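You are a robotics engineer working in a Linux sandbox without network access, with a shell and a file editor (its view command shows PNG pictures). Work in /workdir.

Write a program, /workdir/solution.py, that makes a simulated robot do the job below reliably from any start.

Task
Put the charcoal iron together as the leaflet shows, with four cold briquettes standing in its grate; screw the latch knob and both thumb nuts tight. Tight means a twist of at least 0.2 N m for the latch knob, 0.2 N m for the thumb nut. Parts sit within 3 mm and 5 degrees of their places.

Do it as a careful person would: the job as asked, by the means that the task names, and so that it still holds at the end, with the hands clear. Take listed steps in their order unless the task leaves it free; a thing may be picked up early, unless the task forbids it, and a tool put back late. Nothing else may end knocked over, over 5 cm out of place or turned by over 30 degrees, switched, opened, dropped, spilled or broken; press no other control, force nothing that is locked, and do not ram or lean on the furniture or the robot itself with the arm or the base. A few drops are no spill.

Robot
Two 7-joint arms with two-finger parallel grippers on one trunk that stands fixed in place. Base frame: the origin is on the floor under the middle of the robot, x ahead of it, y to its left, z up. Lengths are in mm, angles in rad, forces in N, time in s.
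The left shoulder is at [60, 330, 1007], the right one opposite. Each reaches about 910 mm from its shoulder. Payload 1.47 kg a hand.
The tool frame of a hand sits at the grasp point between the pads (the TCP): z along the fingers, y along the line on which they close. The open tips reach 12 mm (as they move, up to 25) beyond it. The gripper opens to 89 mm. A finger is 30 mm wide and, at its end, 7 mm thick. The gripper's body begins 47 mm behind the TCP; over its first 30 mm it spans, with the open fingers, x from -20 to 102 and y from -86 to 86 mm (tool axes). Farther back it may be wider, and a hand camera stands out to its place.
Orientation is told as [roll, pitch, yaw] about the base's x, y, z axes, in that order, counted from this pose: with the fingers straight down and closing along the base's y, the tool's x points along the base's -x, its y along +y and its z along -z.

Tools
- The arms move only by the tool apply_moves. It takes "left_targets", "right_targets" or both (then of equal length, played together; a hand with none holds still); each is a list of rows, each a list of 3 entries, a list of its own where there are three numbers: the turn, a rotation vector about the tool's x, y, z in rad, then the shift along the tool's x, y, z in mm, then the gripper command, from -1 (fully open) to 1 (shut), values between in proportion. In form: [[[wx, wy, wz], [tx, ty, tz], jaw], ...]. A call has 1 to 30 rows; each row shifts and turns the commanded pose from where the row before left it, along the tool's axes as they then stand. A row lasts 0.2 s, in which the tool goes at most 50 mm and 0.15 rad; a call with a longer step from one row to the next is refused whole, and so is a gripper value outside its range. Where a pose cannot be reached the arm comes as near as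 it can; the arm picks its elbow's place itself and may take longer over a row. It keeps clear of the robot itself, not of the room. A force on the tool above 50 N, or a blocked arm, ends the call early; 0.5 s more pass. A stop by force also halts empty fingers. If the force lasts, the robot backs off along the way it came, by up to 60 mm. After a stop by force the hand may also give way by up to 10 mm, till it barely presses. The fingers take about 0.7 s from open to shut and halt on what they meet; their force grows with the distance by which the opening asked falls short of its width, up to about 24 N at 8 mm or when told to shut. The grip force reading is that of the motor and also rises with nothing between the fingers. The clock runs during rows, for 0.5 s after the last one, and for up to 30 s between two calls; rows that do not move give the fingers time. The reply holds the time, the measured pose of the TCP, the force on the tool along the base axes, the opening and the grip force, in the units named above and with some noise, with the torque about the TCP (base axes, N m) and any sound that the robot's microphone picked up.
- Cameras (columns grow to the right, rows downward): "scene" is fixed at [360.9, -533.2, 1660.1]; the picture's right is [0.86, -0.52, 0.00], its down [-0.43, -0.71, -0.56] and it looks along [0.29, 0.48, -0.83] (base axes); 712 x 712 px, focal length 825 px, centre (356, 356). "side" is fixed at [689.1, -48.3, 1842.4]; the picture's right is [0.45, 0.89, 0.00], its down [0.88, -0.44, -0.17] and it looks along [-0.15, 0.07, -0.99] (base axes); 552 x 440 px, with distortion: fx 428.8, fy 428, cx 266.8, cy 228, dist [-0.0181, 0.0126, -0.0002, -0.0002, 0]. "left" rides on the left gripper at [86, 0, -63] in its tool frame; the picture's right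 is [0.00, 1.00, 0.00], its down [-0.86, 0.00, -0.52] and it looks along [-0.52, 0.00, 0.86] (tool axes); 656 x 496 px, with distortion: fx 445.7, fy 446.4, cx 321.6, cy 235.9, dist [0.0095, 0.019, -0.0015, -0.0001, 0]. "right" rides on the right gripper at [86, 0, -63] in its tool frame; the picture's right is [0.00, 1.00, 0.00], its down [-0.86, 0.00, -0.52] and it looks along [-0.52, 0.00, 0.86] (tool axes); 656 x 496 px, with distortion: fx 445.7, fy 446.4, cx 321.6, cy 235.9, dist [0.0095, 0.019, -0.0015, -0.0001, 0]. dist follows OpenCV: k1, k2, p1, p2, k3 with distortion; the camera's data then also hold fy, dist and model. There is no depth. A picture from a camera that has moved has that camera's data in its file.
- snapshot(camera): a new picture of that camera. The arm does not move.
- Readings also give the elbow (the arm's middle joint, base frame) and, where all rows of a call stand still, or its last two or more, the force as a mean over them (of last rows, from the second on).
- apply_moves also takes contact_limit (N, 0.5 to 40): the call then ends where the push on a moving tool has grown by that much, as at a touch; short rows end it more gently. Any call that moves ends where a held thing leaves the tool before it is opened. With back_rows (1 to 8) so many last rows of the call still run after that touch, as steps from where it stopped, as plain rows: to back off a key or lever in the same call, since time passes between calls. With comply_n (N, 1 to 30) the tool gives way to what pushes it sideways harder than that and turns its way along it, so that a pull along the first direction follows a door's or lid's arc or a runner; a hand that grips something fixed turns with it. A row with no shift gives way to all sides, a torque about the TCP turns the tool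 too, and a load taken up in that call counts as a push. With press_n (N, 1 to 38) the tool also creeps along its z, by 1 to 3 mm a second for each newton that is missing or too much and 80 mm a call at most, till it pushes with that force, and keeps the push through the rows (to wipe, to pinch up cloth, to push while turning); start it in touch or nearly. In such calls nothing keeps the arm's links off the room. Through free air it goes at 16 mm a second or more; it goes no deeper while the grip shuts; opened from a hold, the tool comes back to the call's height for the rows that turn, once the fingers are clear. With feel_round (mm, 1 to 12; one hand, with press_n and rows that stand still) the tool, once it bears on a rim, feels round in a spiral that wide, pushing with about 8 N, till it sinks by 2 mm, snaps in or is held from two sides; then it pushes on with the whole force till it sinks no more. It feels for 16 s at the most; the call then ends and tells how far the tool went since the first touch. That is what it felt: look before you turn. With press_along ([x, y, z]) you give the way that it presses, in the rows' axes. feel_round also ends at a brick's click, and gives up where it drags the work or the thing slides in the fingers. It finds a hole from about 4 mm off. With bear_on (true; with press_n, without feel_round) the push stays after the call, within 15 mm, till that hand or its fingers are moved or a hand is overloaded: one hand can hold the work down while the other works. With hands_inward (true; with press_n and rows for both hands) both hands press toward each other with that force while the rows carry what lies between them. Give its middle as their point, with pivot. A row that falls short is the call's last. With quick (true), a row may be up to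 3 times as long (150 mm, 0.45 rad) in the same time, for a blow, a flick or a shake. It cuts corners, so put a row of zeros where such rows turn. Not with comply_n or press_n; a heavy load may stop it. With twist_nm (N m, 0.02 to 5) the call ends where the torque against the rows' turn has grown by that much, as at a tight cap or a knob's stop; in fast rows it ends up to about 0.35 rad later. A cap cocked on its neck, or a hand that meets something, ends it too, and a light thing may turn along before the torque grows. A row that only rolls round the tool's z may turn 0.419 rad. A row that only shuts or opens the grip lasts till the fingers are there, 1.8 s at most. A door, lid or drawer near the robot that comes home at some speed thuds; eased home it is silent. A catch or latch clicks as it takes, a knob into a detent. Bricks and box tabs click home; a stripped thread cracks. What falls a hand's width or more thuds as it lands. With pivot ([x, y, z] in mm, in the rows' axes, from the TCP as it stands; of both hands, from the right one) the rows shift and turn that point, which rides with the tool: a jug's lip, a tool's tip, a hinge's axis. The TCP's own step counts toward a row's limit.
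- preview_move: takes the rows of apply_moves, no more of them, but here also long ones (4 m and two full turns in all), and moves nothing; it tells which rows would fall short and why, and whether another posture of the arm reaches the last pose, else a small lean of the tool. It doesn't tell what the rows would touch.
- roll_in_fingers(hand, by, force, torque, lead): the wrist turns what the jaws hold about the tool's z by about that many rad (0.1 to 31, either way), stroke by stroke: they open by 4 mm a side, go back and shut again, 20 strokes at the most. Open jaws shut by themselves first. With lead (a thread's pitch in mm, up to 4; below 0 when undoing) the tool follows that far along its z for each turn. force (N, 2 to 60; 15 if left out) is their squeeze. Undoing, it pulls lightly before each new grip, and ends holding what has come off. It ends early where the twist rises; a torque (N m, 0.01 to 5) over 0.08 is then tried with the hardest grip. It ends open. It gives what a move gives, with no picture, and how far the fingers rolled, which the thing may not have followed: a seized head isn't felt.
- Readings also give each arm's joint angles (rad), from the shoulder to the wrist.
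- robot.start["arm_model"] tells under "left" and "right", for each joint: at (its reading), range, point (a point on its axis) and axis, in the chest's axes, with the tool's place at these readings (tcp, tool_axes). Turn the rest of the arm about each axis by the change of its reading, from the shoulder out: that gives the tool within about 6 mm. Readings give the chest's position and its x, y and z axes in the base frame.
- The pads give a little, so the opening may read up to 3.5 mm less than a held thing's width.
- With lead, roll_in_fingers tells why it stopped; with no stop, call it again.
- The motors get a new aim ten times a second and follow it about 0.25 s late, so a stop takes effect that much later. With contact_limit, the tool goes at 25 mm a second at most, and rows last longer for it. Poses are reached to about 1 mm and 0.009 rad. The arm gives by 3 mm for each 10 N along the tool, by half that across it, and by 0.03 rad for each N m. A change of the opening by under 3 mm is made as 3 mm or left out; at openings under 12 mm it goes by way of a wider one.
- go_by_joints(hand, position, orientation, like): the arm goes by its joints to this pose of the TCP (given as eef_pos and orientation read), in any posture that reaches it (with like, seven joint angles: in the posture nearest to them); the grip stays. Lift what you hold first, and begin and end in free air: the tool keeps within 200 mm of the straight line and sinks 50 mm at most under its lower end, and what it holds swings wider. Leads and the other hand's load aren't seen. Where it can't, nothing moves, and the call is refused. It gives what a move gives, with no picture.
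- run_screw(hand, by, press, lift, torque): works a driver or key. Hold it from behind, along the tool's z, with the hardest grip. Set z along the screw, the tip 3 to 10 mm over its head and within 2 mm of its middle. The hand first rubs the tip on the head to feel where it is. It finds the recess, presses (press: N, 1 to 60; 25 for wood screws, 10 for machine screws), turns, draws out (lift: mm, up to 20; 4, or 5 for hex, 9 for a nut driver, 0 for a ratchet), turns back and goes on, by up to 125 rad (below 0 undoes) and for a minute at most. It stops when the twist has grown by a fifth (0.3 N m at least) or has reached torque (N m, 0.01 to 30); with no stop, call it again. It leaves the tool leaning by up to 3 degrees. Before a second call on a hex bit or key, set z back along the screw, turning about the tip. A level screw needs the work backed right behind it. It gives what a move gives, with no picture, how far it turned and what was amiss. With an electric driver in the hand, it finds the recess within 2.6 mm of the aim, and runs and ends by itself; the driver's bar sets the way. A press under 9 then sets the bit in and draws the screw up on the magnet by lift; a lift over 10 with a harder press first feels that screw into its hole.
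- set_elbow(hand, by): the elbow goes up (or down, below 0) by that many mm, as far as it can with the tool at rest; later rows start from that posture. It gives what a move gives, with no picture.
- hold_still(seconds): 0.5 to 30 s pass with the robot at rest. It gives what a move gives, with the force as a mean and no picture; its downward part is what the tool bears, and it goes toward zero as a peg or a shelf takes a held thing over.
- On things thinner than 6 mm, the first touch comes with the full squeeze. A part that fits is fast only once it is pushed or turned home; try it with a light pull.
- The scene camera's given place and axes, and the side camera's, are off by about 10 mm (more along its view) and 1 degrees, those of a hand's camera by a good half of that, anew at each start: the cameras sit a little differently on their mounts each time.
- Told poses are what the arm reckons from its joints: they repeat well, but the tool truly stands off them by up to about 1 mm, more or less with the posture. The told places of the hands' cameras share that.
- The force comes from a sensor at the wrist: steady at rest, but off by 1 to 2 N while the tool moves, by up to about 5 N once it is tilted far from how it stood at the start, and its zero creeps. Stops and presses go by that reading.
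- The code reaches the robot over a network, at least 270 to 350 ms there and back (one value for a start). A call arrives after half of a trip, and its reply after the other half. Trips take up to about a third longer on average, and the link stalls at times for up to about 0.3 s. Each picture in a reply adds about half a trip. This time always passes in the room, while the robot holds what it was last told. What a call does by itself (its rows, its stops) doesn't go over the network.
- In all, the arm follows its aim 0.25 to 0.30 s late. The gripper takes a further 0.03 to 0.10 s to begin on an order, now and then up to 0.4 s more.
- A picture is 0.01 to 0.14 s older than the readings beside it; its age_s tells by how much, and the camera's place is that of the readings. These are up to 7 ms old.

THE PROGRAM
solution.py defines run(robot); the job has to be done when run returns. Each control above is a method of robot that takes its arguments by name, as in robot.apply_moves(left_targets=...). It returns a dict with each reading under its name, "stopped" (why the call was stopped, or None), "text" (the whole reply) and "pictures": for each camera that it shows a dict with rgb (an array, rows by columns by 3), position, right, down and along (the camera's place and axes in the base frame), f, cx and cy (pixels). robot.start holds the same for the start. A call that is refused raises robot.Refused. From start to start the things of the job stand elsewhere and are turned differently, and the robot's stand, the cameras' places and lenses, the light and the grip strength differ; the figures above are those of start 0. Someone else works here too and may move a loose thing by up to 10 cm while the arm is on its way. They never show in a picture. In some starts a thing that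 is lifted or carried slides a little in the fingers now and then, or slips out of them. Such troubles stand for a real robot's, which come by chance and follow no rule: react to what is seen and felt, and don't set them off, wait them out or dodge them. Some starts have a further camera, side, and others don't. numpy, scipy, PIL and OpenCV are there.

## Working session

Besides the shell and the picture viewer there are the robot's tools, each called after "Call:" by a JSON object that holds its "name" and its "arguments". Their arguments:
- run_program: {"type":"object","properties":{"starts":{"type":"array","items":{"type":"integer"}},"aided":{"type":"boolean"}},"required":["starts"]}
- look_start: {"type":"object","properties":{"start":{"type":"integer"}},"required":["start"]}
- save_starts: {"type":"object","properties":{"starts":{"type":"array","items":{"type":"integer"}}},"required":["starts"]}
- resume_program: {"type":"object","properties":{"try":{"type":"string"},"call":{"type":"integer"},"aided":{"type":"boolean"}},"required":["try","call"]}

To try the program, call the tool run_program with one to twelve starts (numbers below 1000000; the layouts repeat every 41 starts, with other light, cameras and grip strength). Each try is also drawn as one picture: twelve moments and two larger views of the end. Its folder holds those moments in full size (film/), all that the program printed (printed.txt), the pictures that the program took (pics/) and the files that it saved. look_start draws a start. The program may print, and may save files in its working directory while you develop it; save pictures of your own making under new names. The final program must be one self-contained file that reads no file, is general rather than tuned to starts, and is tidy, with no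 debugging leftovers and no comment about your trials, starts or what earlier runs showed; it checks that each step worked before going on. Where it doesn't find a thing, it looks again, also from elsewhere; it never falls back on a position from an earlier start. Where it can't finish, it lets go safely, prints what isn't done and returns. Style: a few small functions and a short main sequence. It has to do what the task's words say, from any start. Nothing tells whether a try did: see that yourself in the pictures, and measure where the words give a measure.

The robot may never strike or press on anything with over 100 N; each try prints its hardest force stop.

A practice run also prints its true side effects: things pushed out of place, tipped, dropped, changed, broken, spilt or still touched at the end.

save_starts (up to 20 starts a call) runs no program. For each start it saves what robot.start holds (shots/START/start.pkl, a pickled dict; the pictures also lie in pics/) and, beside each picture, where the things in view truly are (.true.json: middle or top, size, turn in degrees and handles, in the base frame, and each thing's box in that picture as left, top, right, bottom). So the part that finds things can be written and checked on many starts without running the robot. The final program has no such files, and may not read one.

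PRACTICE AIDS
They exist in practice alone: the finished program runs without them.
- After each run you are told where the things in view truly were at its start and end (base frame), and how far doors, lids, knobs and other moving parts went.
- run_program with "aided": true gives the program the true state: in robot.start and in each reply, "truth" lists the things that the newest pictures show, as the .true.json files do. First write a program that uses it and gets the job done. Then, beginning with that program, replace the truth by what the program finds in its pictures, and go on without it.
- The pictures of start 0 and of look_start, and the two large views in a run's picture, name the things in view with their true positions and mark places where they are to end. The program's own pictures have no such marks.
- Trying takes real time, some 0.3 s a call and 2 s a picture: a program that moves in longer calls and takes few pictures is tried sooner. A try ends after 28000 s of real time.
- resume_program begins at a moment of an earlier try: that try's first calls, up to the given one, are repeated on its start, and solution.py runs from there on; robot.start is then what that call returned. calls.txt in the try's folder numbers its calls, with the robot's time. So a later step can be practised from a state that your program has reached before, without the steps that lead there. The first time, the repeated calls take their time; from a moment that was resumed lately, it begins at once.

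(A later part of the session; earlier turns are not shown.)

```bash
cd /workdir; ls runs | tail -12; grep -A14 '> draw_out' runs/038_*/log.txt | cut -c1-220 | head -120
```

```text
035_start131
036_start0
036_start41
036_start82
037_start0
037_start41
038_start165
038_start168
038_start170
038_start174
038_start177
038_start180
runs/038_start177/log.txt:[206 374s] > draw_out 
runs/038_start177/log.txt-[207 379s]  . apply l 2  p [ 545.  -113.4  996.7] w 0.0 F [ 0.3 -0.1 -0.1] Tz 0.01 G 15.2   
runs/038_start177/log.txt-[208 381s]  . go_by l 0  p [ 507.8  -79.  1037.1] w 0.0 F [0.1 0.1 0. ] Tz 0.0 G 15.5   
runs/038_start177/log.txt-[209 383s]  . go_by l 0  p [470.8 -83.7 968.9] w 0.0 F [ 0.1  0.  -0.1] Tz 0.02 G 14.5   
runs/038_start177/log.txt-[210 386s]  . go_by l 0  p [427.6 -76.7 905.6] w 0.0 F [ 0.3  0.2 -0.1] Tz 0.01 G 14.6   
runs/038_start177/log.txt-[211 387s]  . go_by l 0  p [428.3 -77.3 864.7] w 0.0 F [-0.1 -0.1 -0.1] Tz 0.02 G 15.4   
runs/038_start177/log.txt-[212 392s]  . apply l 21 {'contact_limit': 3} p [427.6 -77.  789. ] w 0.0 F [-0.2  0.1  1.1] Tz 0.01 G 15.1 STOP stopped in row 21 (left hand): the force on the tool changed by as much as was as
runs/038_start177/log.txt-[213 395s]  . apply l 12 {'press_n': 8} p [382.8 -76.6 776.1] w 0.0 F [-0.1 -0.3  1. ] Tz 0.0 G 14.7   
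runs/038_start177/log.txt-[214 397s]  . apply l 5  p [383.7 -77.3 826.2] w 0.0 F [ 0.3 -0.1 -0.3] Tz 0.0 G 15.3   
runs/038_start177/log.txt-[214 397s]  > search 
runs/038_start177/log.txt-[215 400s]   . apply l 2  p [383.5 -77.6 826.2] w 88.5 F [0.2 0.1 0.1] Tz 0.0 G 0.1   
runs/038_start177/log.txt-[216 401s]   . go_by l 0  p [383.9 -77.4 917. ] w 88.5 F [0.2 0.1 0.1] Tz 0.01 G 0.1   
runs/038_start177/log.txt-[217 403s]   . go_by l 0  p [ 293.2   33.9 1090.5] w 88.5 F [0.3 0.4 0. ] Tz 0.0 G 0.0   
runs/038_start177/log.txt-[218 404s]   . go_by l 0  p [379.9 -76.9 999.8] w 88.5 F [0.2 0.4 0. ] Tz 0.01 G 0.0   
runs/038_start177/log.txt-[220 406s]   . snap left 47
--
runs/038_start177/log.txt:[228 418s] > draw_out 
runs/038_start177/log.txt-[229 426s]  . go_by l 0  p [ 299.9  480.4 1090.1] w 88.5 F [ 0.2 -0.1  0.1] Tz 0.01 G 0.1   
runs/038_start177/log.txt-[230 428s]  . apply r 2  p [ 300.  -480.3 1089.9] w 0.0 F [0.  0.5 0. ] Tz 0.0 G 16.1   
runs/038_start177/log.txt-[231 431s]  . go_by r 0  p [427.7 -76.1 864.8] w 0.0 F [0.1 0.3 0.2] Tz 0.02 G 15.3   
runs/038_start177/log.txt-[232 436s]  . apply r 21 {'contact_limit': 3} p [428.5 -76.7 789.6] w 0.0 F [-0.6 -0.1  1. ] Tz 0.01 G 15.8 STOP stopped in row 21 (right hand): the force on the tool changed by as much as was a
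runs/038_start177/log.txt-[233 439s]  . apply r 12 {'press_n': 8} p [382.1 -76.4 776.9] w 0.0 F [0.1 0.4 0.1] Tz 0.0 G 15.8   
runs/038_start177/log.txt-[234 441s]  . apply r 5  p [382.3 -76.6 827.1] w 0.0 F [-0.1  0.2  0.1] Tz 0.01 G 16.1   
runs/038_start177/log.txt-[234 441s]  > search 
runs/038_start177/log.txt-[235 443s]   . apply r 2  p [382.4 -76.6 827.1] w 88.8 F [0.  0.2 0. ] Tz 0.0 G 0.0   
runs/038_start177/log.txt-[236 444s]   . go_by r 0  p [382.9 -76.4 916.6] w 88.8 F [0.3 0.4 0.1] Tz 0.01 G 0.1   
runs/038_start177/log.txt-[237 446s]   . go_by r 0  p [ 475.7  -78.  1090. ] w 88.8 F [0.  0.3 0. ] Tz -0.01 G 0.1   
runs/038_start177/log.txt-[238 448s]   . go_by r 0  p [476.5 -77.  999.9] w 88.8 F [-0.1  0.2  0. ] Tz -0.01 G 0.0   
runs/038_start177/log.txt-[240 449s]   . snap right 50
runs/038_start177/log.txt-[241 452s]   . go_by r 0  p [441.3 -56.7 997.3] w 88.8 F [0.3 0.2 0. ] Tz 0.01 G 0.0   
runs/038_start177/log.txt-[242 454s]   . go_by r 0  p [404.5 -34.6 999.9] w 88.8 F [ 0.   0.  -0.1] Tz 0.01 G 0.0   
--
runs/038_start177/log.txt:[248 464s] > draw_out 
runs/038_start177/log.txt-[249 471s]  . go_by r 0  p [ 300.3 -480.2 1089.8] w 88.8 F [0.3 0.4 0.1] Tz 0.01 G 0.1   
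runs/038_start177/log.txt-[250 473s]  . apply l 2  p [ 300.4  480.3 1090.1] w 0.0 F [0.3 0.2 0.3] Tz 0.0 G 17.5   
runs/038_start177/log.txt-[251 475s]  . go_by l 0  p [427.5 -77.5 864.9] w 0.0 F [0.3 0.2 0.2] Tz 0.03 G 17.2   
runs/038_start177/log.txt-[252 481s]  . apply l 21 {'contact_limit': 3} p [427.5 -77.  788.9] w 0.0 F [-0.1  0.2  0.9] Tz 0.01 G 16.7 STOP stopped in row 21 (left hand): the force on the tool changed by as much as was as
runs/038_start177/log.txt-[253 484s]  . apply l 12 {'press_n': 8} p [382.7 -77.3 776. ] w 0.0 F [0.  0.6 1.4] Tz 0.03 G 17.3   
runs/038_start177/log.txt-[254 486s]  . apply l 5  p [383.7 -77.3 826.6] w 0.0 F [0.3 0.1 0.4] Tz 0.0 G 17.1   
runs/038_start177/log.txt-[254 486s]  > search 
runs/038_start177/log.txt-[255 488s]   . apply l 2  p [383.7 -77.2 826.2] w 88.8 F [0.3 0.1 0.1] Tz 0.0 G 0.2   
runs/038_start177/log.txt-[256 490s]   . go_by l 0  p [327.2  -5.7 916.6] w 88.8 F [0.5 0.2 0.4] Tz 0.02 G 0.2   
runs/038_start177/log.txt-[257 491s]   . go_by l 0  p [ 411.2  -14.8 1090.7] w 88.8 F [ 0.1 -0.1  0.1] Tz 0.02 G 0.0   
runs/038_start177/log.txt-[258 493s]   . go_by l 0  p [476.5 -78.3 999.5] w 88.8 F [-0.1  0.1 -0.1] Tz 0.0 G 0.0   
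runs/038_start177/log.txt-[260 494s]   . snap left 53
runs/038_start177/log.txt-[261 497s]   . go_by l 0  p [439.9 -98.  998. ] w 88.8 F [0.4 0.1 0.2] Tz 0.01 G 0.0   
runs/038_start177/log.txt-[262 499s]   . go_by l 0  p [ 402.7 -118.9  999.9] w 88.8 F [0.7 0.5 0.3] Tz -0.01 G 0.1   
--
runs/038_start177/log.txt:[268 509s] > draw_out 
runs/038_start177/log.txt-[269 516s]  . go_by l 0  p [ 299.7  480.2 1090.3] w 88.8 F [0.2 0.1 0.6] Tz 0.02 G 0.1   
runs/038_start177/log.txt-[270 518s]  . apply r 2  p [ 300.7 -480.  1089.8] w 0.0 F [0.1 0.4 0. ] Tz 0.01 G 17.6   
runs/038_start177/log.txt-[271 521s]  . go_by r 0  p [ 445.6 -320.7  991.4] w 0.0 F [-0.1  0.6  0.2] Tz 0.02 G 16.9   
runs/038_start177/log.txt-[272 525s]  . go_by r 0  p [428.6 -77.2 865.1] w 0.0 F [0.  0.2 0.3] Tz 0.01 G 16.3   
runs/038_start177/log.txt-[273 530s]  . apply r 21 {'contact_limit': 3} p [428.4 -76.8 789.4] w 0.0 F [-0.5 -0.2  0.7] Tz 0.01 G 16.7 STOP stopped in row 21 (right hand): the force on the tool changed by as much as was a
runs/038_start177/log.txt-[274 533s]  . apply r 12 {'press_n': 8} p [381.8 -76.8 776.5] w 0.0 F [-0.2  0.3  0.5] Tz 0.01 G 17.0   
runs/038_start177/log.txt-[275 536s]  . apply r 5  p [382.7 -75.8 827.2] w 0.0 F [0.  0.3 0.4] Tz 0.0 G 16.7   
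runs/038_start177/log.txt-[275 536s]  > search 
runs/038_start177/log.txt-[276 538s]   . apply r 2  p [382.7 -75.9 827.1] w 88.8 F [0.1 0.3 0.4] Tz 0.0 G 0.2   
runs/038_start177/log.txt-[277 540s]   . go_by r 0  p [383.  -75.7 917.9] w 88.8 F [0.1 0.3 0.4] Tz 0.01 G 0.0   
runs/038_start177/log.txt-[278 542s]   . go_by r 0  p [ 379.5  -76.2 1090. ] w 88.8 F [0.3 0.3 0.5] Tz 0.02 G 0.1   
runs/038_start177/log.txt-[279 543s]   . go_by r 0  p [380.1 -75.9 999.3] w 88.8 F [0.3 0.4 0.5] Tz 0.02 G 0.1   
runs/038_start177/log.txt-[281 544s]   . snap right 56
runs/038_start177/log.txt-[282 547s]   . go_by r 0  p [417.6 -55.1 996.9] w 88.8 F [0.1 0.3 0.2] Tz 0.01 G 0.0   
--
runs/038_start177/log.txt:[289 557s] > draw_out 
runs/038_start177/log.txt-[290 564s]  . go_by r 0  p [ 300.4 -480.5 1089.9] w 88.8 F [0.  0.3 0. ] Tz 0.01 G 0.2   
runs/038_start177/log.txt-[291 566s]  . apply l 2  p [ 300.1  479.9 1090.5] w 0.0 F [0.4 0.3 0.2] Tz 0.01 G 17.6   
runs/038_start177/log.txt-[292 568s]  . go_by l 0  p [ 181.5  405.6 1131.4] w 0.0 F [0.6 0.2 0.2] Tz 0.01 G 16.9   
runs/038_start177/log.txt-[293 571s]  . go_by l 0  p [ 431.7  272.9 1097. ] w 0.0 F [0.4 0.5 0.2] Tz 0.02 G 16.7   
runs/038_start177/log.txt-[294 574s]  . go_by l 0  p [ 431.3 -102.6  905.2] w 0.0 F [0.4 0.2 0.1] Tz 0.02 G 17.1   
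runs/038_start177/log.txt-[295 575s]  . go_by l 0  p [ 430.8 -102.2  864.8] w 0.0 F [0.2 0.7 0.4] Tz 0.02 G 17.4   
runs/038_start177/log.txt-[296 580s]  . apply l 21 {'contact_limit': 3} p [ 430.9 -102.1  788.8] w 0.0 F [0.  0.6 1.3] Tz 0.01 G 17.2 STOP stopped in row 21 (left hand): the force on the tool changed by as much as was as
runs/038_start177/log.txt-[297 583s]  . apply l 12 {'press_n': 8} p [ 386.  -101.9  776. ] w 0.0 F [0.  0.6 1.4] Tz 0.0 G 17.6   
runs/038_start177/log.txt-[298 585s]  . apply l 5  p [ 386.6 -101.8  826.9] w 0.0 F [0.4 0.1 0.1] Tz 0.0 G 17.3   
runs/038_start177/log.txt-[298 585s]  > search 
runs/038_start177/log.txt-[299 587s]   . apply l 2  p [ 386.5 -101.8  826.5] w 88.8 F [0.3 0.3 0.2] Tz 0.0 G 0.0   
runs/038_start177/log.txt-[300 589s]   . go_by l 0  p [302.4  10.2 917.3] w 88.8 F [0.5 0.2 0.2] Tz 0.01 G 0.1   
runs/038_start177/log.txt-[301 591s]   . go_by l 0  p [ 292.4   33.2 1090.9] w 88.8 F [0.5 0.7 0. ] Tz 0.02 G 0.1   
runs/038_start177/log.txt-[302 592s]   . go_by l 0  p [379.9 -77.1 999.6] w 88.8 F [0.4 0.6 0.3] Tz 0.02 G 0.1   
--
runs/038_start177/log.txt:[403 744s] > draw_out 
runs/038_start177/log.txt-[404 750s]  . go_by r 0  p [ 299.6 -480.4 1090.2] w 88.8 F [-0.1  0.2  0.2] Tz 0.0 G 0.1   
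runs/038_start177/log.txt-[405 752s]  . apply l 2  p [ 300.4  479.6 1089.6] w 0.0 F [0.1 0.1 0.2] Tz 0.01 G 17.2   
runs/038_start177/log.txt-[406 756s]  . go_by l 0  p [ 480.1  277.4 1007.8] w 0.0 F [0.2 0.1 0.4] Tz 0.01 G 17.4   
runs/038_start177/log.txt-[407 759s]  . go_by l 0  p [424.1 -51.5 864.2] w 0.0 F [0.1 0.2 0.2] Tz 0.01 G 17.1   
runs/038_start177/log.txt-[408 764s]  . apply l 21 {'contact_limit': 3} p [424.  -51.6 787.6] w 0.0 F [0.1 0.3 0.2] Tz 0.01 G 17.4 STOP stopped in row 21 (left hand): the force on the tool changed by as much as was asked
runs/038_start177/log.txt-[409 767s]  . apply l 12 {'press_n': 8} p [384.3 -52.6 778.9] w 0.0 F [4.2 1.  8.1] Tz 0.02 G 14.7   
runs/038_start177/log.txt-[410 769s]  . apply l 5  p [379.9 -51.4 822.9] w 0.0 F [0.  0.1 0.1] Tz 0.01 G 17.4   
runs/038_start177/log.txt-[410 769s]  > search 
runs/038_start177/log.txt-[411 771s]   . apply l 2  p [379.9 -51.6 822.9] w 88.8 F [0.2 0.1 0.1] Tz 0.0 G 0.0   
runs/038_start177/log.txt-[412 773s]   . go_by l 0  p [347.7 -12.4 913.1] w 88.8 F [ 0.2 -0.1  0.1] Tz 0.01 G 0.0   
runs/038_start177/log.txt-[413 774s]   . go_by l 0  p [ 292.8   34.5 1089.1] w 88.8 F [0.2 0.4 0.1] Tz 0.03 G 0.0   
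runs/038_start177/log.txt-[414 776s]   . go_by l 0  p [379.1 -76.5 999.5] w 88.8 F [0.3 0.4 0.6] Tz 0.03 G 0.0   
runs/038_start177/log.txt-[416 777s]   . snap left 88
runs/038_start177/log.txt-[417 780s]   . go_by l 0  p [415.8 -97.2 996.9] w 88.8 F [0.3 0.3 0.3] Tz 0.01 G 0.1   
--
runs/038_start177/log.txt:[424 790s] > draw_out 
runs/038_start177/log.txt-[425 797s]  . go_by l 0  p [ 301.3  479.8 1090. ] w 88.8 F [0.  0.1 0.3] Tz 0.02 G 0.0   
runs/038_start177/log.txt-[426 799s]  . apply r 2  p [ 300.4 -480.1 1090.3] w 0.0 F [0.1 0.1 0.3] Tz 0.0 G 12.0   
runs/038_start177/log.txt-[427 802s]  . go_by r 0  p [423.  -52.2 864.2] w 0.0 F [0.1 0.2 0.2] Tz 0.0 G 11.8   
runs/038_start177/log.txt-[428 807s]  . apply r 23 {'contact_limit': 3} p [423.4 -52.9 779.7] w 0.0 F [-0.1  0.   0.8] Tz 0.0 G 15.6 STOP stopped in row 23 (right hand): the force on the tool changed by as much as was as
runs/038_start177/log.txt-[429 810s]  . apply r 12 {'press_n': 8} p [388.8 -73.  779.2] w 0.0 F [3.4 2.2 7.6] Tz 0.02 G 14.8   
runs/038_start177/log.txt-[430 812s]  . apply r 5  p [384.8 -75.7 823.6] w 0.0 F [0.1 0.2 0.2] Tz -0.01 G 11.6   
runs/038_start177/log.txt-[430 812s]  > search 
runs/038_start177/log.txt-[431 814s]   . apply r 2  p [384.8 -75.6 823.7] w 88.8 F [0.  0.2 0.2] Tz 0.0 G 0.0   
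runs/038_start177/log.txt-[432 816s]   . go_by r 0  p [385.  -75.6 913.7] w 88.8 F [-0.1  0.2  0.1] Tz -0.01 G 0.1   
runs/038_start177/log.txt-[433 818s]   . go_by r 0  p [ 473.8  -79.4 1084.1] w 88.8 F [-0.2  0.1  0.2] Tz -0.01 G 0.1   
runs/038_start177/log.txt-[434 819s]   . go_by r 0  p [473.9 -78.4 992.7] w 88.8 F [-0.3  0.1  0. ] Tz 0.0 G 0.0   
runs/038_start177/log.txt-[436 820s]   . snap right 91
runs/038_start177/log.txt-[437 823s]   . go_by r 0  p [438.7 -58.7 991.1] w 88.8 F [0.2 0.1 0.3] Tz -0.01 G 0.0   
runs/038_start177/log.txt-[438 825s]   . go_by r 0  p [402.1 -35.5 993.8] w 88.8 F [0.1 0.1 0.3] Tz 0.01 G 0.0   
--
runs/038_start177/log.txt:[444 835s] > draw_out 
runs/038_start177/log.txt-[445 841s]  . go_by r 0  p [ 299.4 -480.9 1090.8] w 88.8 F [-0.1  0.3  0.1] Tz -0.01 G 0.1   
runs/038_start177/log.txt-[446 843s]  . apply l 2  p [ 301.3  479.9 1090.1] w 0.0 F [0.1 0.2 0.2] Tz 0.02 G 12.2   
runs/038_start177/log.txt-[447 847s]  . go_by l 0  p [422.7 -54.6 864.4] w 0.0 F [0.  0.3 0. ] Tz 0.02 G 12.3   
runs/038_start177/log.txt-[448 852s]  . apply l 23 {'contact_limit': 3} p [422.5 -54.6 778.9] w 0.0 F [0.3 0.1 0.8] Tz 0.01 G 15.0 STOP stopped in row 23 (left hand): the force on the tool changed by as much as was asked
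runs/038_start177/log.txt-[449 856s]  . apply l 12 {'press_n': 8} p [388.5 -78.  778.9] w 0.0 F [3.5 3.3 9.5] Tz 0.04 G 15.0   
runs/038_start177/log.txt-[450 858s]  . apply l 5  p [384.3 -78.2 823.5] w 0.0 F [0.2 0.2 0.2] Tz 0.01 G 11.9   
runs/038_start177/log.txt-[450 858s]  > search 
```

```bash
cd /workdir; wc -l dev/src/*.py dev/sol.py
```

```text
   187 dev/src/1_geometry.py
   164 dev/src/2_models.py
   216 dev/src/3_vision.py
   206 dev/src/4_finding.py
   249 dev/src/5_arm.py
   195 dev/src/6_planning.py
   182 dev/src/7_bench.py
   377 dev/src/8_steps.py
  1776 dev/sol.py
  3552 total
```

```bash
cd /workdir; cat dev/src/8_steps.py
```

```text
# ---------------------------------------------------------------- handling the parts

Step = namedtuple("Step", "kind host seat entry thread")
STEPS = [Step("grate", "body", at(-19, 0, 12), RIM - 15, 0),
         *[Step("briquette", "grate", at(x, 0, 8), 5, 0) for x in RINGS],
         Step("lid", "body", at(z=RIM), 15, 0),
         Step("knob", "lid", at(NOSE_STUD, 0, LID_THICKNESS), 5, 7),
         Step("shield", "lid", at(np.mean(LID_STUDS), 0, 16), STUD_TOP - 16, 0),
         *[Step("pillar", "lid", at(x, 0, 19), STUD_TOP - 19, 0) for x in LID_STUDS],
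         Step("handle", "lid", at(np.mean(LID_STUDS), 0, 64), STUD_TOP - 64, 0),
         *[Step("nut", "lid", at(x, 0, 86), 5, 7) for x in LID_STUDS]]
PITCH, TIGHT = 1.25, 0.2
TURNING_HEIGHTS = {"knob": 24.5, "nut": 3}


def seat_of(bench, step, raised=0):
    return bench.named(step.host)[0].pose @ step.seat @ at(z=raised)


def slides(arm, view):
    """How the load may sit by now, as (pose, axes, spread along them, doubt): as before, sunk, swung or shifted anyhow."""
    place, pinch = view.tool @ inv(arm.grasp), view.tool @ at(z=tip(arm.width) - 5)
    ray = moved(place, arm.load.shape.middle) - view.pose[:3, 3]
    yield place, view.tool, (0.8, 0.8, 0.8, 0.8), 0
    for down in (-view.tool[2, :3], -arm.taken[2, :3]):
        axes = view.tool @ spun("y", np.degrees(np.arctan2(down[0], down[2])))
        if abs(axes[:3, 2] @ ray) < 0.9 * norm(ray):
            yield from ((at(*sunk * axes[:3, 2]) @ place, axes, (0.6, 3, 0.8, 0.8), 0.06) for sunk in (4, 9))
    for turn in (5, -5, 10, -10, 16, -16):
        yield pinch @ spun("y", turn) @ inv(pinch) @ place, view.tool, (0.8, 0.8, 2, 0.8), 0.1
    for turn in (3, -3, 7, -7) if arm.load.kind == "lid" else ():
        yield pinch @ spun("z", turn) @ inv(pinch) @ place, view.tool, (0.8, 0.8, 2, 2), 0.1
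    for x, z in itertools.product((0, 5, -5), (0, 6)):
        yield pinch @ at(x, 0, z) @ inv(pinch) @ place, view.tool, (2, 2, 5, 0.8), 0.2


def check_load(arm):
    """Fits how the part sits between the fingers. Gives the view, in a list; an empty one if nothing fits."""
    part, view, rated = arm.load, arm.snap(), []
    for guess, axes, (across, along, swing, twist), doubt in slides(arm, view):
        spread = np.r_[across, 0.4, along, np.radians([0.5, swing, twist])]
        guess = fit(part.shape, guess, [view], [], (14, 9, 6, 4, 3, 3), spread, axes)
        rated.append((support(part.shape, guess, [view], []) - doubt, guess))
    quality, part.pose = max(rated, key=lambda pair: pair[0])
    if quality < 0.18:
        return []
    arm.grasp = inv(part.pose) @ view.tool
    return [view]


def pick(bench, part, hop):
    """Takes a part, after a close look at it."""
    arm, grasp, part.pose = hop.arm, hop.grasp, hop.source
    bench.use(arm)
    roomy = bench.room(part).gaps(part.pose @ grasp, swept(hop.width), 2)[0] > 0.7
    arm.grip(round(hop.width + (PLAY if roomy else LEAST_PLAY)))
    arm.hover(part.pose @ grasp, bench.wary_room(moved(part.pose, part.shape.corners)[:, 2].max() - bench.table))
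    tilt = 0.2 if lean(part.pose) % 90 < 1 or lean(part.pose) % 90 > 89 else 3
    place, quality = bench.refit(part, [arm.snap()], spreads(3, 0.4, tilt, 4), widely=True)
    astray = norm(moved(place, part.shape.middle) - part.middle()) > 3
    if quality < (SURE if astray else 0.2):
        bench.search(part)
        raise Setback(f"the {part.kind} is not where it was")
    part.pose, tool = place, place @ grasp
    if astray and np.isinf(options([arm], part.kind, place[None], hop.width, grasp[None], bench.room(part)).min()):
        raise Setback(f"the {part.kind} has moved")
    between_fingers = (0, 0, 1) - tool[2, 1] * tool[:3, 1]
    arm.move(at(*between_fingers / between_fingers[2] * (arm.tool()[2, 3] - tool[2, 3] - 10)) @ tool)
    if not arm.move(tool, stride=5, contact_limit=6) and arm.tool()[2, 3] > tool[2, 3] + 2:
        raise Setback(f"the fingers met something above the {part.kind}")
    shallow = moved(grasp, np.array([0, 0, tip(hop.width)]))[2] > -1 or bench.room(part).gaps(tool, swept(hop.width), 0)[0] < 2.2
    if part.kind == "lid" or part.kind == "shield" and shallow:
        arm.move(at(z=-5) @ tool, stride=1, contact_limit=3)
    arm.grip(0)
    if not -4 < arm.width - hop.width < 2.5:
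        arm.grip(round(max(arm.width, hop.width) + LEAST_PLAY))
        arm.withdraw(bench.room())
        bench.search(part)
        raise Setback(f"the {part.kind} is not rightly between the fingers")
    bench.things.remove(part)
    arm.load, arm.span, arm.taken = part, hop.width, arm.tool()
    arm.grasp = grasp @ at(*(inv(tool) @ arm.taken)[:3, 3] * (1, 0, 1))
    arm.withdraw(bench.room())
    if not check_load(arm):
        raise Setback(f"the {part.kind} hangs askew in the fingers")


def carry(bench, arm, targets):
    """Brings the load over the handiest of some poses, and gives that one."""
    room = bench.room()
    costs = options([arm], arm.load.kind, targets, arm.span, arm.grasp[None], room).ravel()
    if np.isinf(costs.min()):
        raise Setback(f"the {arm.load.kind} cannot be set down as it is held")
    arm.hover(targets[costs.argmin()] @ arm.grasp, room)
    return targets[costs.argmin()]


def lower(arm, target, entry):
    """Lowers the load into a seat that begins so far above the target. Tells whether it went home."""
    def height():
        return (arm.tool() @ inv(arm.grasp))[2, 3] - target[2, 3]

    if not arm.move(at(z=entry + 6) @ target @ arm.grasp, stride=5, contact_limit=8):
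        return False
    unguided = entry < 8 or arm.load.kind == "grate"
    if arm.move(at(z=-5 if unguided else entry - 10) @ target @ arm.grasp, stride=3, contact_limit=4) and unguided:
        return False
    for manner in ({"comply_n": 2}, {"feel_round": 4}):
        if height() > max(entry - 5, 1.8):
            arm.press(0.8, press_n=6, **manner)
    if entry > 8 and height() < entry - 2:
        for force in (6, 8, 12):
            if height() > 1.5:
                arm.press(min(1.5 + height() / 14, 6), press_n=force, comply_n=2)
    return -5 < height() < (4.5 if entry > 8 else 2.4)


def release(bench, arm):
    part, arm.load = arm.load, None
    part.pose = arm.tool() @ inv(arm.grasp)
    arm.grip(round(arm.span + LEAST_PLAY + 1))
    bench.things.append(part)
    arm.withdraw(bench.room())
    return part


def set_down(bench, arm, targets):
    """Puts the load on the board or the table, and looks how it has come to rest."""
    target = carry(bench, arm, targets)
    doubt = 3 if check_load(arm) else 20
    arm.move(at(z=doubt + 3) @ target @ arm.grasp, stride=15)
    arm.move(at(z=-doubt) @ target @ arm.grasp, stride=3, contact_limit=3)
    part = release(bench, arm)
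    views = bench.look_around(part.middle(), 240, bench.room(), 2)
    place, quality = bench.refit(part, views, spreads(5, 2, 6, 10), widely=True)
    if quality < SURE:
        return bench.search(part)
    part.pose = settled(part.kind, place, views, screens_for(bench.things, part), bench.room(part))


def draw_out(bench, part):
    """Draws a flat part that cannot be gripped into the open, and finds it again. Tells whether there was a way."""
    cost, *way = min(drags(bench.arms, part, bench.room(part)), key=lambda option: option[0], default=[np.inf])
    if np.isinf(cost):
        return False
    arm, tool, shift = way
    bench.use(arm)
    arm.grip(0)
    arm.hover(tool, bench.room())
    arm.move(at(z=-5) @ tool, stride=4, contact_limit=3)
    arm.move(shift @ arm.aimed(), stride=4, press_n=8)
    arm.withdraw(bench.room())
    bench.search(part)
    return True


def fetch(bench, step):
    """Picks a loose part for a step, by way of the board if it has to be turned or handed over. Gives the arm."""
    board = bench.named("board")[0].pose
    for awkward in (45, 45, 99, 99, 99):
        if step.kind in bench.missing():
            bench.complete([])
        seats = alike(step.kind, seat_of(bench, step, step.thread))
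        parts = [(part, bench.room(part)) for part in bench.next_parts(step.kind)]
        hops = [(best_hop(bench.arms, step.kind, part.pose, seats, room), part, True) for part, room in parts]
        if min(hop.cost for hop, *_ in hops) > 16:
            hops += [(detour(bench.arms, part, seats, board, room), part, False) for part, room in parts]
        if min(hop.cost for hop, *_ in hops) > awkward:
            hops += [(escape(bench.arms, part, board, room), part, False) for part, room in parts]
        hop, part, direct = min(hops, key=lambda option: option[0].cost)
        if hop.cost > awkward and step.kind in ("shield", "handle") and draw_out(bench, part):
            continue
        if not hop.arm:
            break
        pick(bench, part, hop)
        if direct:
            return hop.arm
        set_down(bench, hop.arm, alike(step.kind, hop.target))
    raise Setback(f"there is no way to bring the {step.kind} to its seat")


def insert(bench, arm, step):
    """Puts the load in its seat and lets go."""
    host, = bench.named(step.host)
    target = carry(bench, arm, alike(step.kind, seat_of(bench, step, step.thread)))
    for _ in range(3):
        views = check_load(arm)
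        if not views:
            raise Setback(f"the {step.kind} has shifted in the fingers")
        seen = bench.refit(host, views, spreads(0.7, 0.4, 0.05, 0.2), screens_for([arm.load]))[0]
        if lower(arm, at(*(seen @ inv(host.pose) @ target - target)[:2, 3]) @ target, step.entry):
            return release(bench, arm)
        arm.withdraw(bench.room())
    raise Setback(f"the {step.kind} does not go into its seat")


def sits(bench, part, step, raised=0):
    """Looks at a part from two sides, and tells whether it is in its seat, or up to so far above it."""
    like = alike(part.kind, seat_of(bench, step))
    turn = inv(seat_of(bench, step)) @ like[np.argmax(like[:, :3, 0] @ part.pose[:3, 0])]
    views = bench.look_around(part.middle(), 220 + part.shape.radius / 2, bench.room(), 2)
    sighted, rated = None if part.kind == "lid" else bench.sight_iron(views), []
    sighted = np.eye(4) if sighted is None else sighted
    for height in {0, raised / 2, raised}:
        part.pose = sighted @ seat_of(bench, step, height) @ turn
        rated.append(bench.refit(part, views, spreads(2, 2, 3, 2)))
    seen, quality = max(rated, key=lambda pair: pair[1])
    error = vector(inv(sighted @ seat_of(bench, step) @ turn) @ seen) * (1, 1, 1, 1, 1, part.kind not in ROUND_PARTS)
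    part.pose = seat_of(bench, step) @ turn @ pose((*error[:2], np.clip(error[2], 0, raised)), (0, 0, error[5]))
    return quality > 0.25 and norm(error[:2]) < 3 and -4 < error[2] < raised + 3 and np.degrees(norm(error[3:])) < 5


def regrip(arm, tool, kind, free):
    """Opens, rolls back to a pose and shuts again. Gives that pose, moved toward where the force is as with free fingers."""
    roll = np.degrees(vector(inv(arm.aimed()) @ tool)[5])
    back = [(np.eye(4), opening(kind))] + [(spun("z", roll / 8), opening(kind))] * 8
    shift = inv(arm.aimed() @ spun("z", roll)) @ tool
    arm.play(back + [(shift, opening(kind)), (np.eye(4), opening(kind)), (np.eye(4), 0)])
    if abs(arm.width - GRIPS[kind][0]) > 4:
        raise Setback(f"the {kind} is not between the fingers")
    across = arm.told[:3, 1]
    return at(*np.clip(0.08 * (arm.force - free) @ across, -0.6, 0.6) * across) @ tool


def greatest_twist(arm, zero):
    """Turns on in small steps, until the twist is well above the one asked for."""
    twist = 0
    for _ in range(18):
        arm.play([(spun("z", 1.8), 0)])
        twist = max(twist, arm.torque[2] - zero)
        if twist > 1.5 * TIGHT:
            break
    return twist


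def tighten(arm, tool, half, kind):
    """Turns a part on in strokes about a pose. Gives the greatest twist that it has borne.

    If the fingers slip before the twist is well above the one asked for, further strokes draw the part tighter.
    """
    start, free, zero, twist = tool @ spun("z", -half), arm.force, arm.torque[2], 0
    stroke = [(at(z=PITCH * half / 180), 0)] + [(spun("z", 2 * half / (half // 4)), 0)] * int(half // 4)
    for _ in range(int(9 * 180 / half) + 4):
        start = regrip(arm, start, kind, free)
        if not arm.play(stroke, twist_nm=0.16):
            start = regrip(arm, start, kind, free)
            twist = greatest_twist(arm, zero)
        if twist > TIGHT / 2:
            break
    if not TIGHT / 2 < twist < 1.5 * TIGHT:
        return twist
    for _ in range(int(600 / half)):
        start = regrip(arm, start, kind, free)
        arm.play(stroke)
    regrip(arm, start, kind, free)
    return max(twist, greatest_twist(arm, zero))


def screw(bench, part, step):
    """Turns a part down its stud until it is tight."""
    height = seat_of(bench, step)[2, 3] + TURNING_HEIGHTS[part.kind]
    tool = at(*part.pose[:2, 3], height) @ DOWNWARD @ at(z=-tip(GRIPS[part.kind][0]))
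    arm, tool, half = stroke_window(bench.arms, part.kind, tool, bench.room(part))
    bench.use(arm)
    arm.grip(opening(part.kind))
    arm.hover(tool, bench.room())
    place, quality = bench.refit(part, [arm.snap()], spreads(1, 0.4, 0.1, 1))
    tool = at(*(place - part.pose)[:2, 3] * (quality > 0.4)) @ tool
    if not arm.move(tool, stride=5, contact_limit=6):
        raise Setback(f"the fingers met something beside the {part.kind}")
    twist = tighten(arm, tool, half, part.kind)
    arm.grip(opening(part.kind))
    arm.withdraw(bench.room())
    if twist < TIGHT or not sits(bench, part, step):
        raise Setback(f"the {part.kind} is not screwed home")


def unload(bench, arm):
    """Puts the load down: a round part on a free spot if that can be done, anything else where it was taken."""
    part, room = arm.load, bench.room()
    spots = free_spots(bench.named("board")[0].pose, part.shape.radius, room)[:5] if part.kind in ROUND_PARTS else []
    for places in [standing_at(spot) for spot in spots] + [lying_at(spot, part.kind) for spot in spots]:
        if np.isfinite(options([arm], part.kind, places, arm.span, arm.grasp[None], room).min()):
            return set_down(bench, arm, places)
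    arm.hover(arm.taken, room)
    arm.move(at(z=5) @ arm.taken, stride=5, contact_limit=10)
    arm.move(at(z=-3) @ arm.taken, stride=3, contact_limit=3)
    bench.search(release(bench, arm))


def recover(bench):
    """After a setback: puts down what is held, frees the hand and finds what was lost."""
    arm = bench.active
    part = arm.load
    if arm.lost_load():
        arm.load, part.pose = None, at(*(arm.tool() - arm.taken)[:2, 3]) @ arm.taken @ inv(arm.grasp)
        arm.withdraw(bench.room())
        return bench.search(part)
    if not part and arm.opening == 0:
        arm.grip(arm.width + PLAY)
    arm.withdraw(bench.room())
    if part:
        unload(bench, arm)


def confirm(bench, part, step):
    """Makes sure that a part is in its seat; if it isn't, finds out where it is."""
    if not any(sits(bench, part, step, step.thread) for _ in range(2)):
        bench.search(part)
        raise Setback(f"the {step.kind} is not in its seat")
    part.loose, part.step = False, step


def steps_left(bench):
    return [step for step in STEPS if not any(part.step is step and part.done for part in bench.things)]


def carry_out(bench, step, setbacks):
    """Does what is left of one step of the leaflet."""
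    if setbacks:
        recover(bench)
    if setbacks or step is STEPS[0]:
        bench.check_iron()
    if setbacks % 4 == 3:
        bench.review()
    if step.kind == ("briquette" if setbacks else "lid"):
        for briquette in [part for part in bench.named("briquette") if part.done]:
            confirm(bench, briquette, briquette.step)
    begun = [part for part in bench.things if part.step is step]
    part = begun[0] if begun else insert(bench, fetch(bench, step), step)
    confirm(bench, part, step)
    if step.thread:
        screw(bench, part, step)
    part.done = True


def assemble(bench):
    """Works through the leaflet, trying each step again after setbacks."""
    bench.begun, setbacks = True, 0
    for _ in range(5 * len(STEPS)):
        if not steps_left(bench) or setbacks == 12:
            return
        try:
            carry_out(bench, steps_left(bench)[0], setbacks)
            setbacks = 0
            for arm in bench.arms:
                arm.tried.clear()
        except Setback as setback:
            print(f"Setback: {setback}.")
            setbacks += 1


def clear_hands(bench):
    """Puts down whatever is still held, and moves both arms away."""
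    for _ in range(3):
        try:
            if bench.active.load or bench.active.opening == 0:
                recover(bench)
            for arm in bench.arms:
                bench.park(arm)
            return
        except Setback as setback:
            print(f"Setback: {setback}.")


def run(robot):
    bench = Bench(robot)
    try:
        bench.survey()
    except Setback as setback:
        print(f"Setback: {setback}.")
    if bench.named("body"):
        assemble(bench)
    clear_hands(bench)
    left = ", ".join(step.kind for step in steps_left(bench))
    print(f"Not done: {left}." if left else "The iron is put together.")
```

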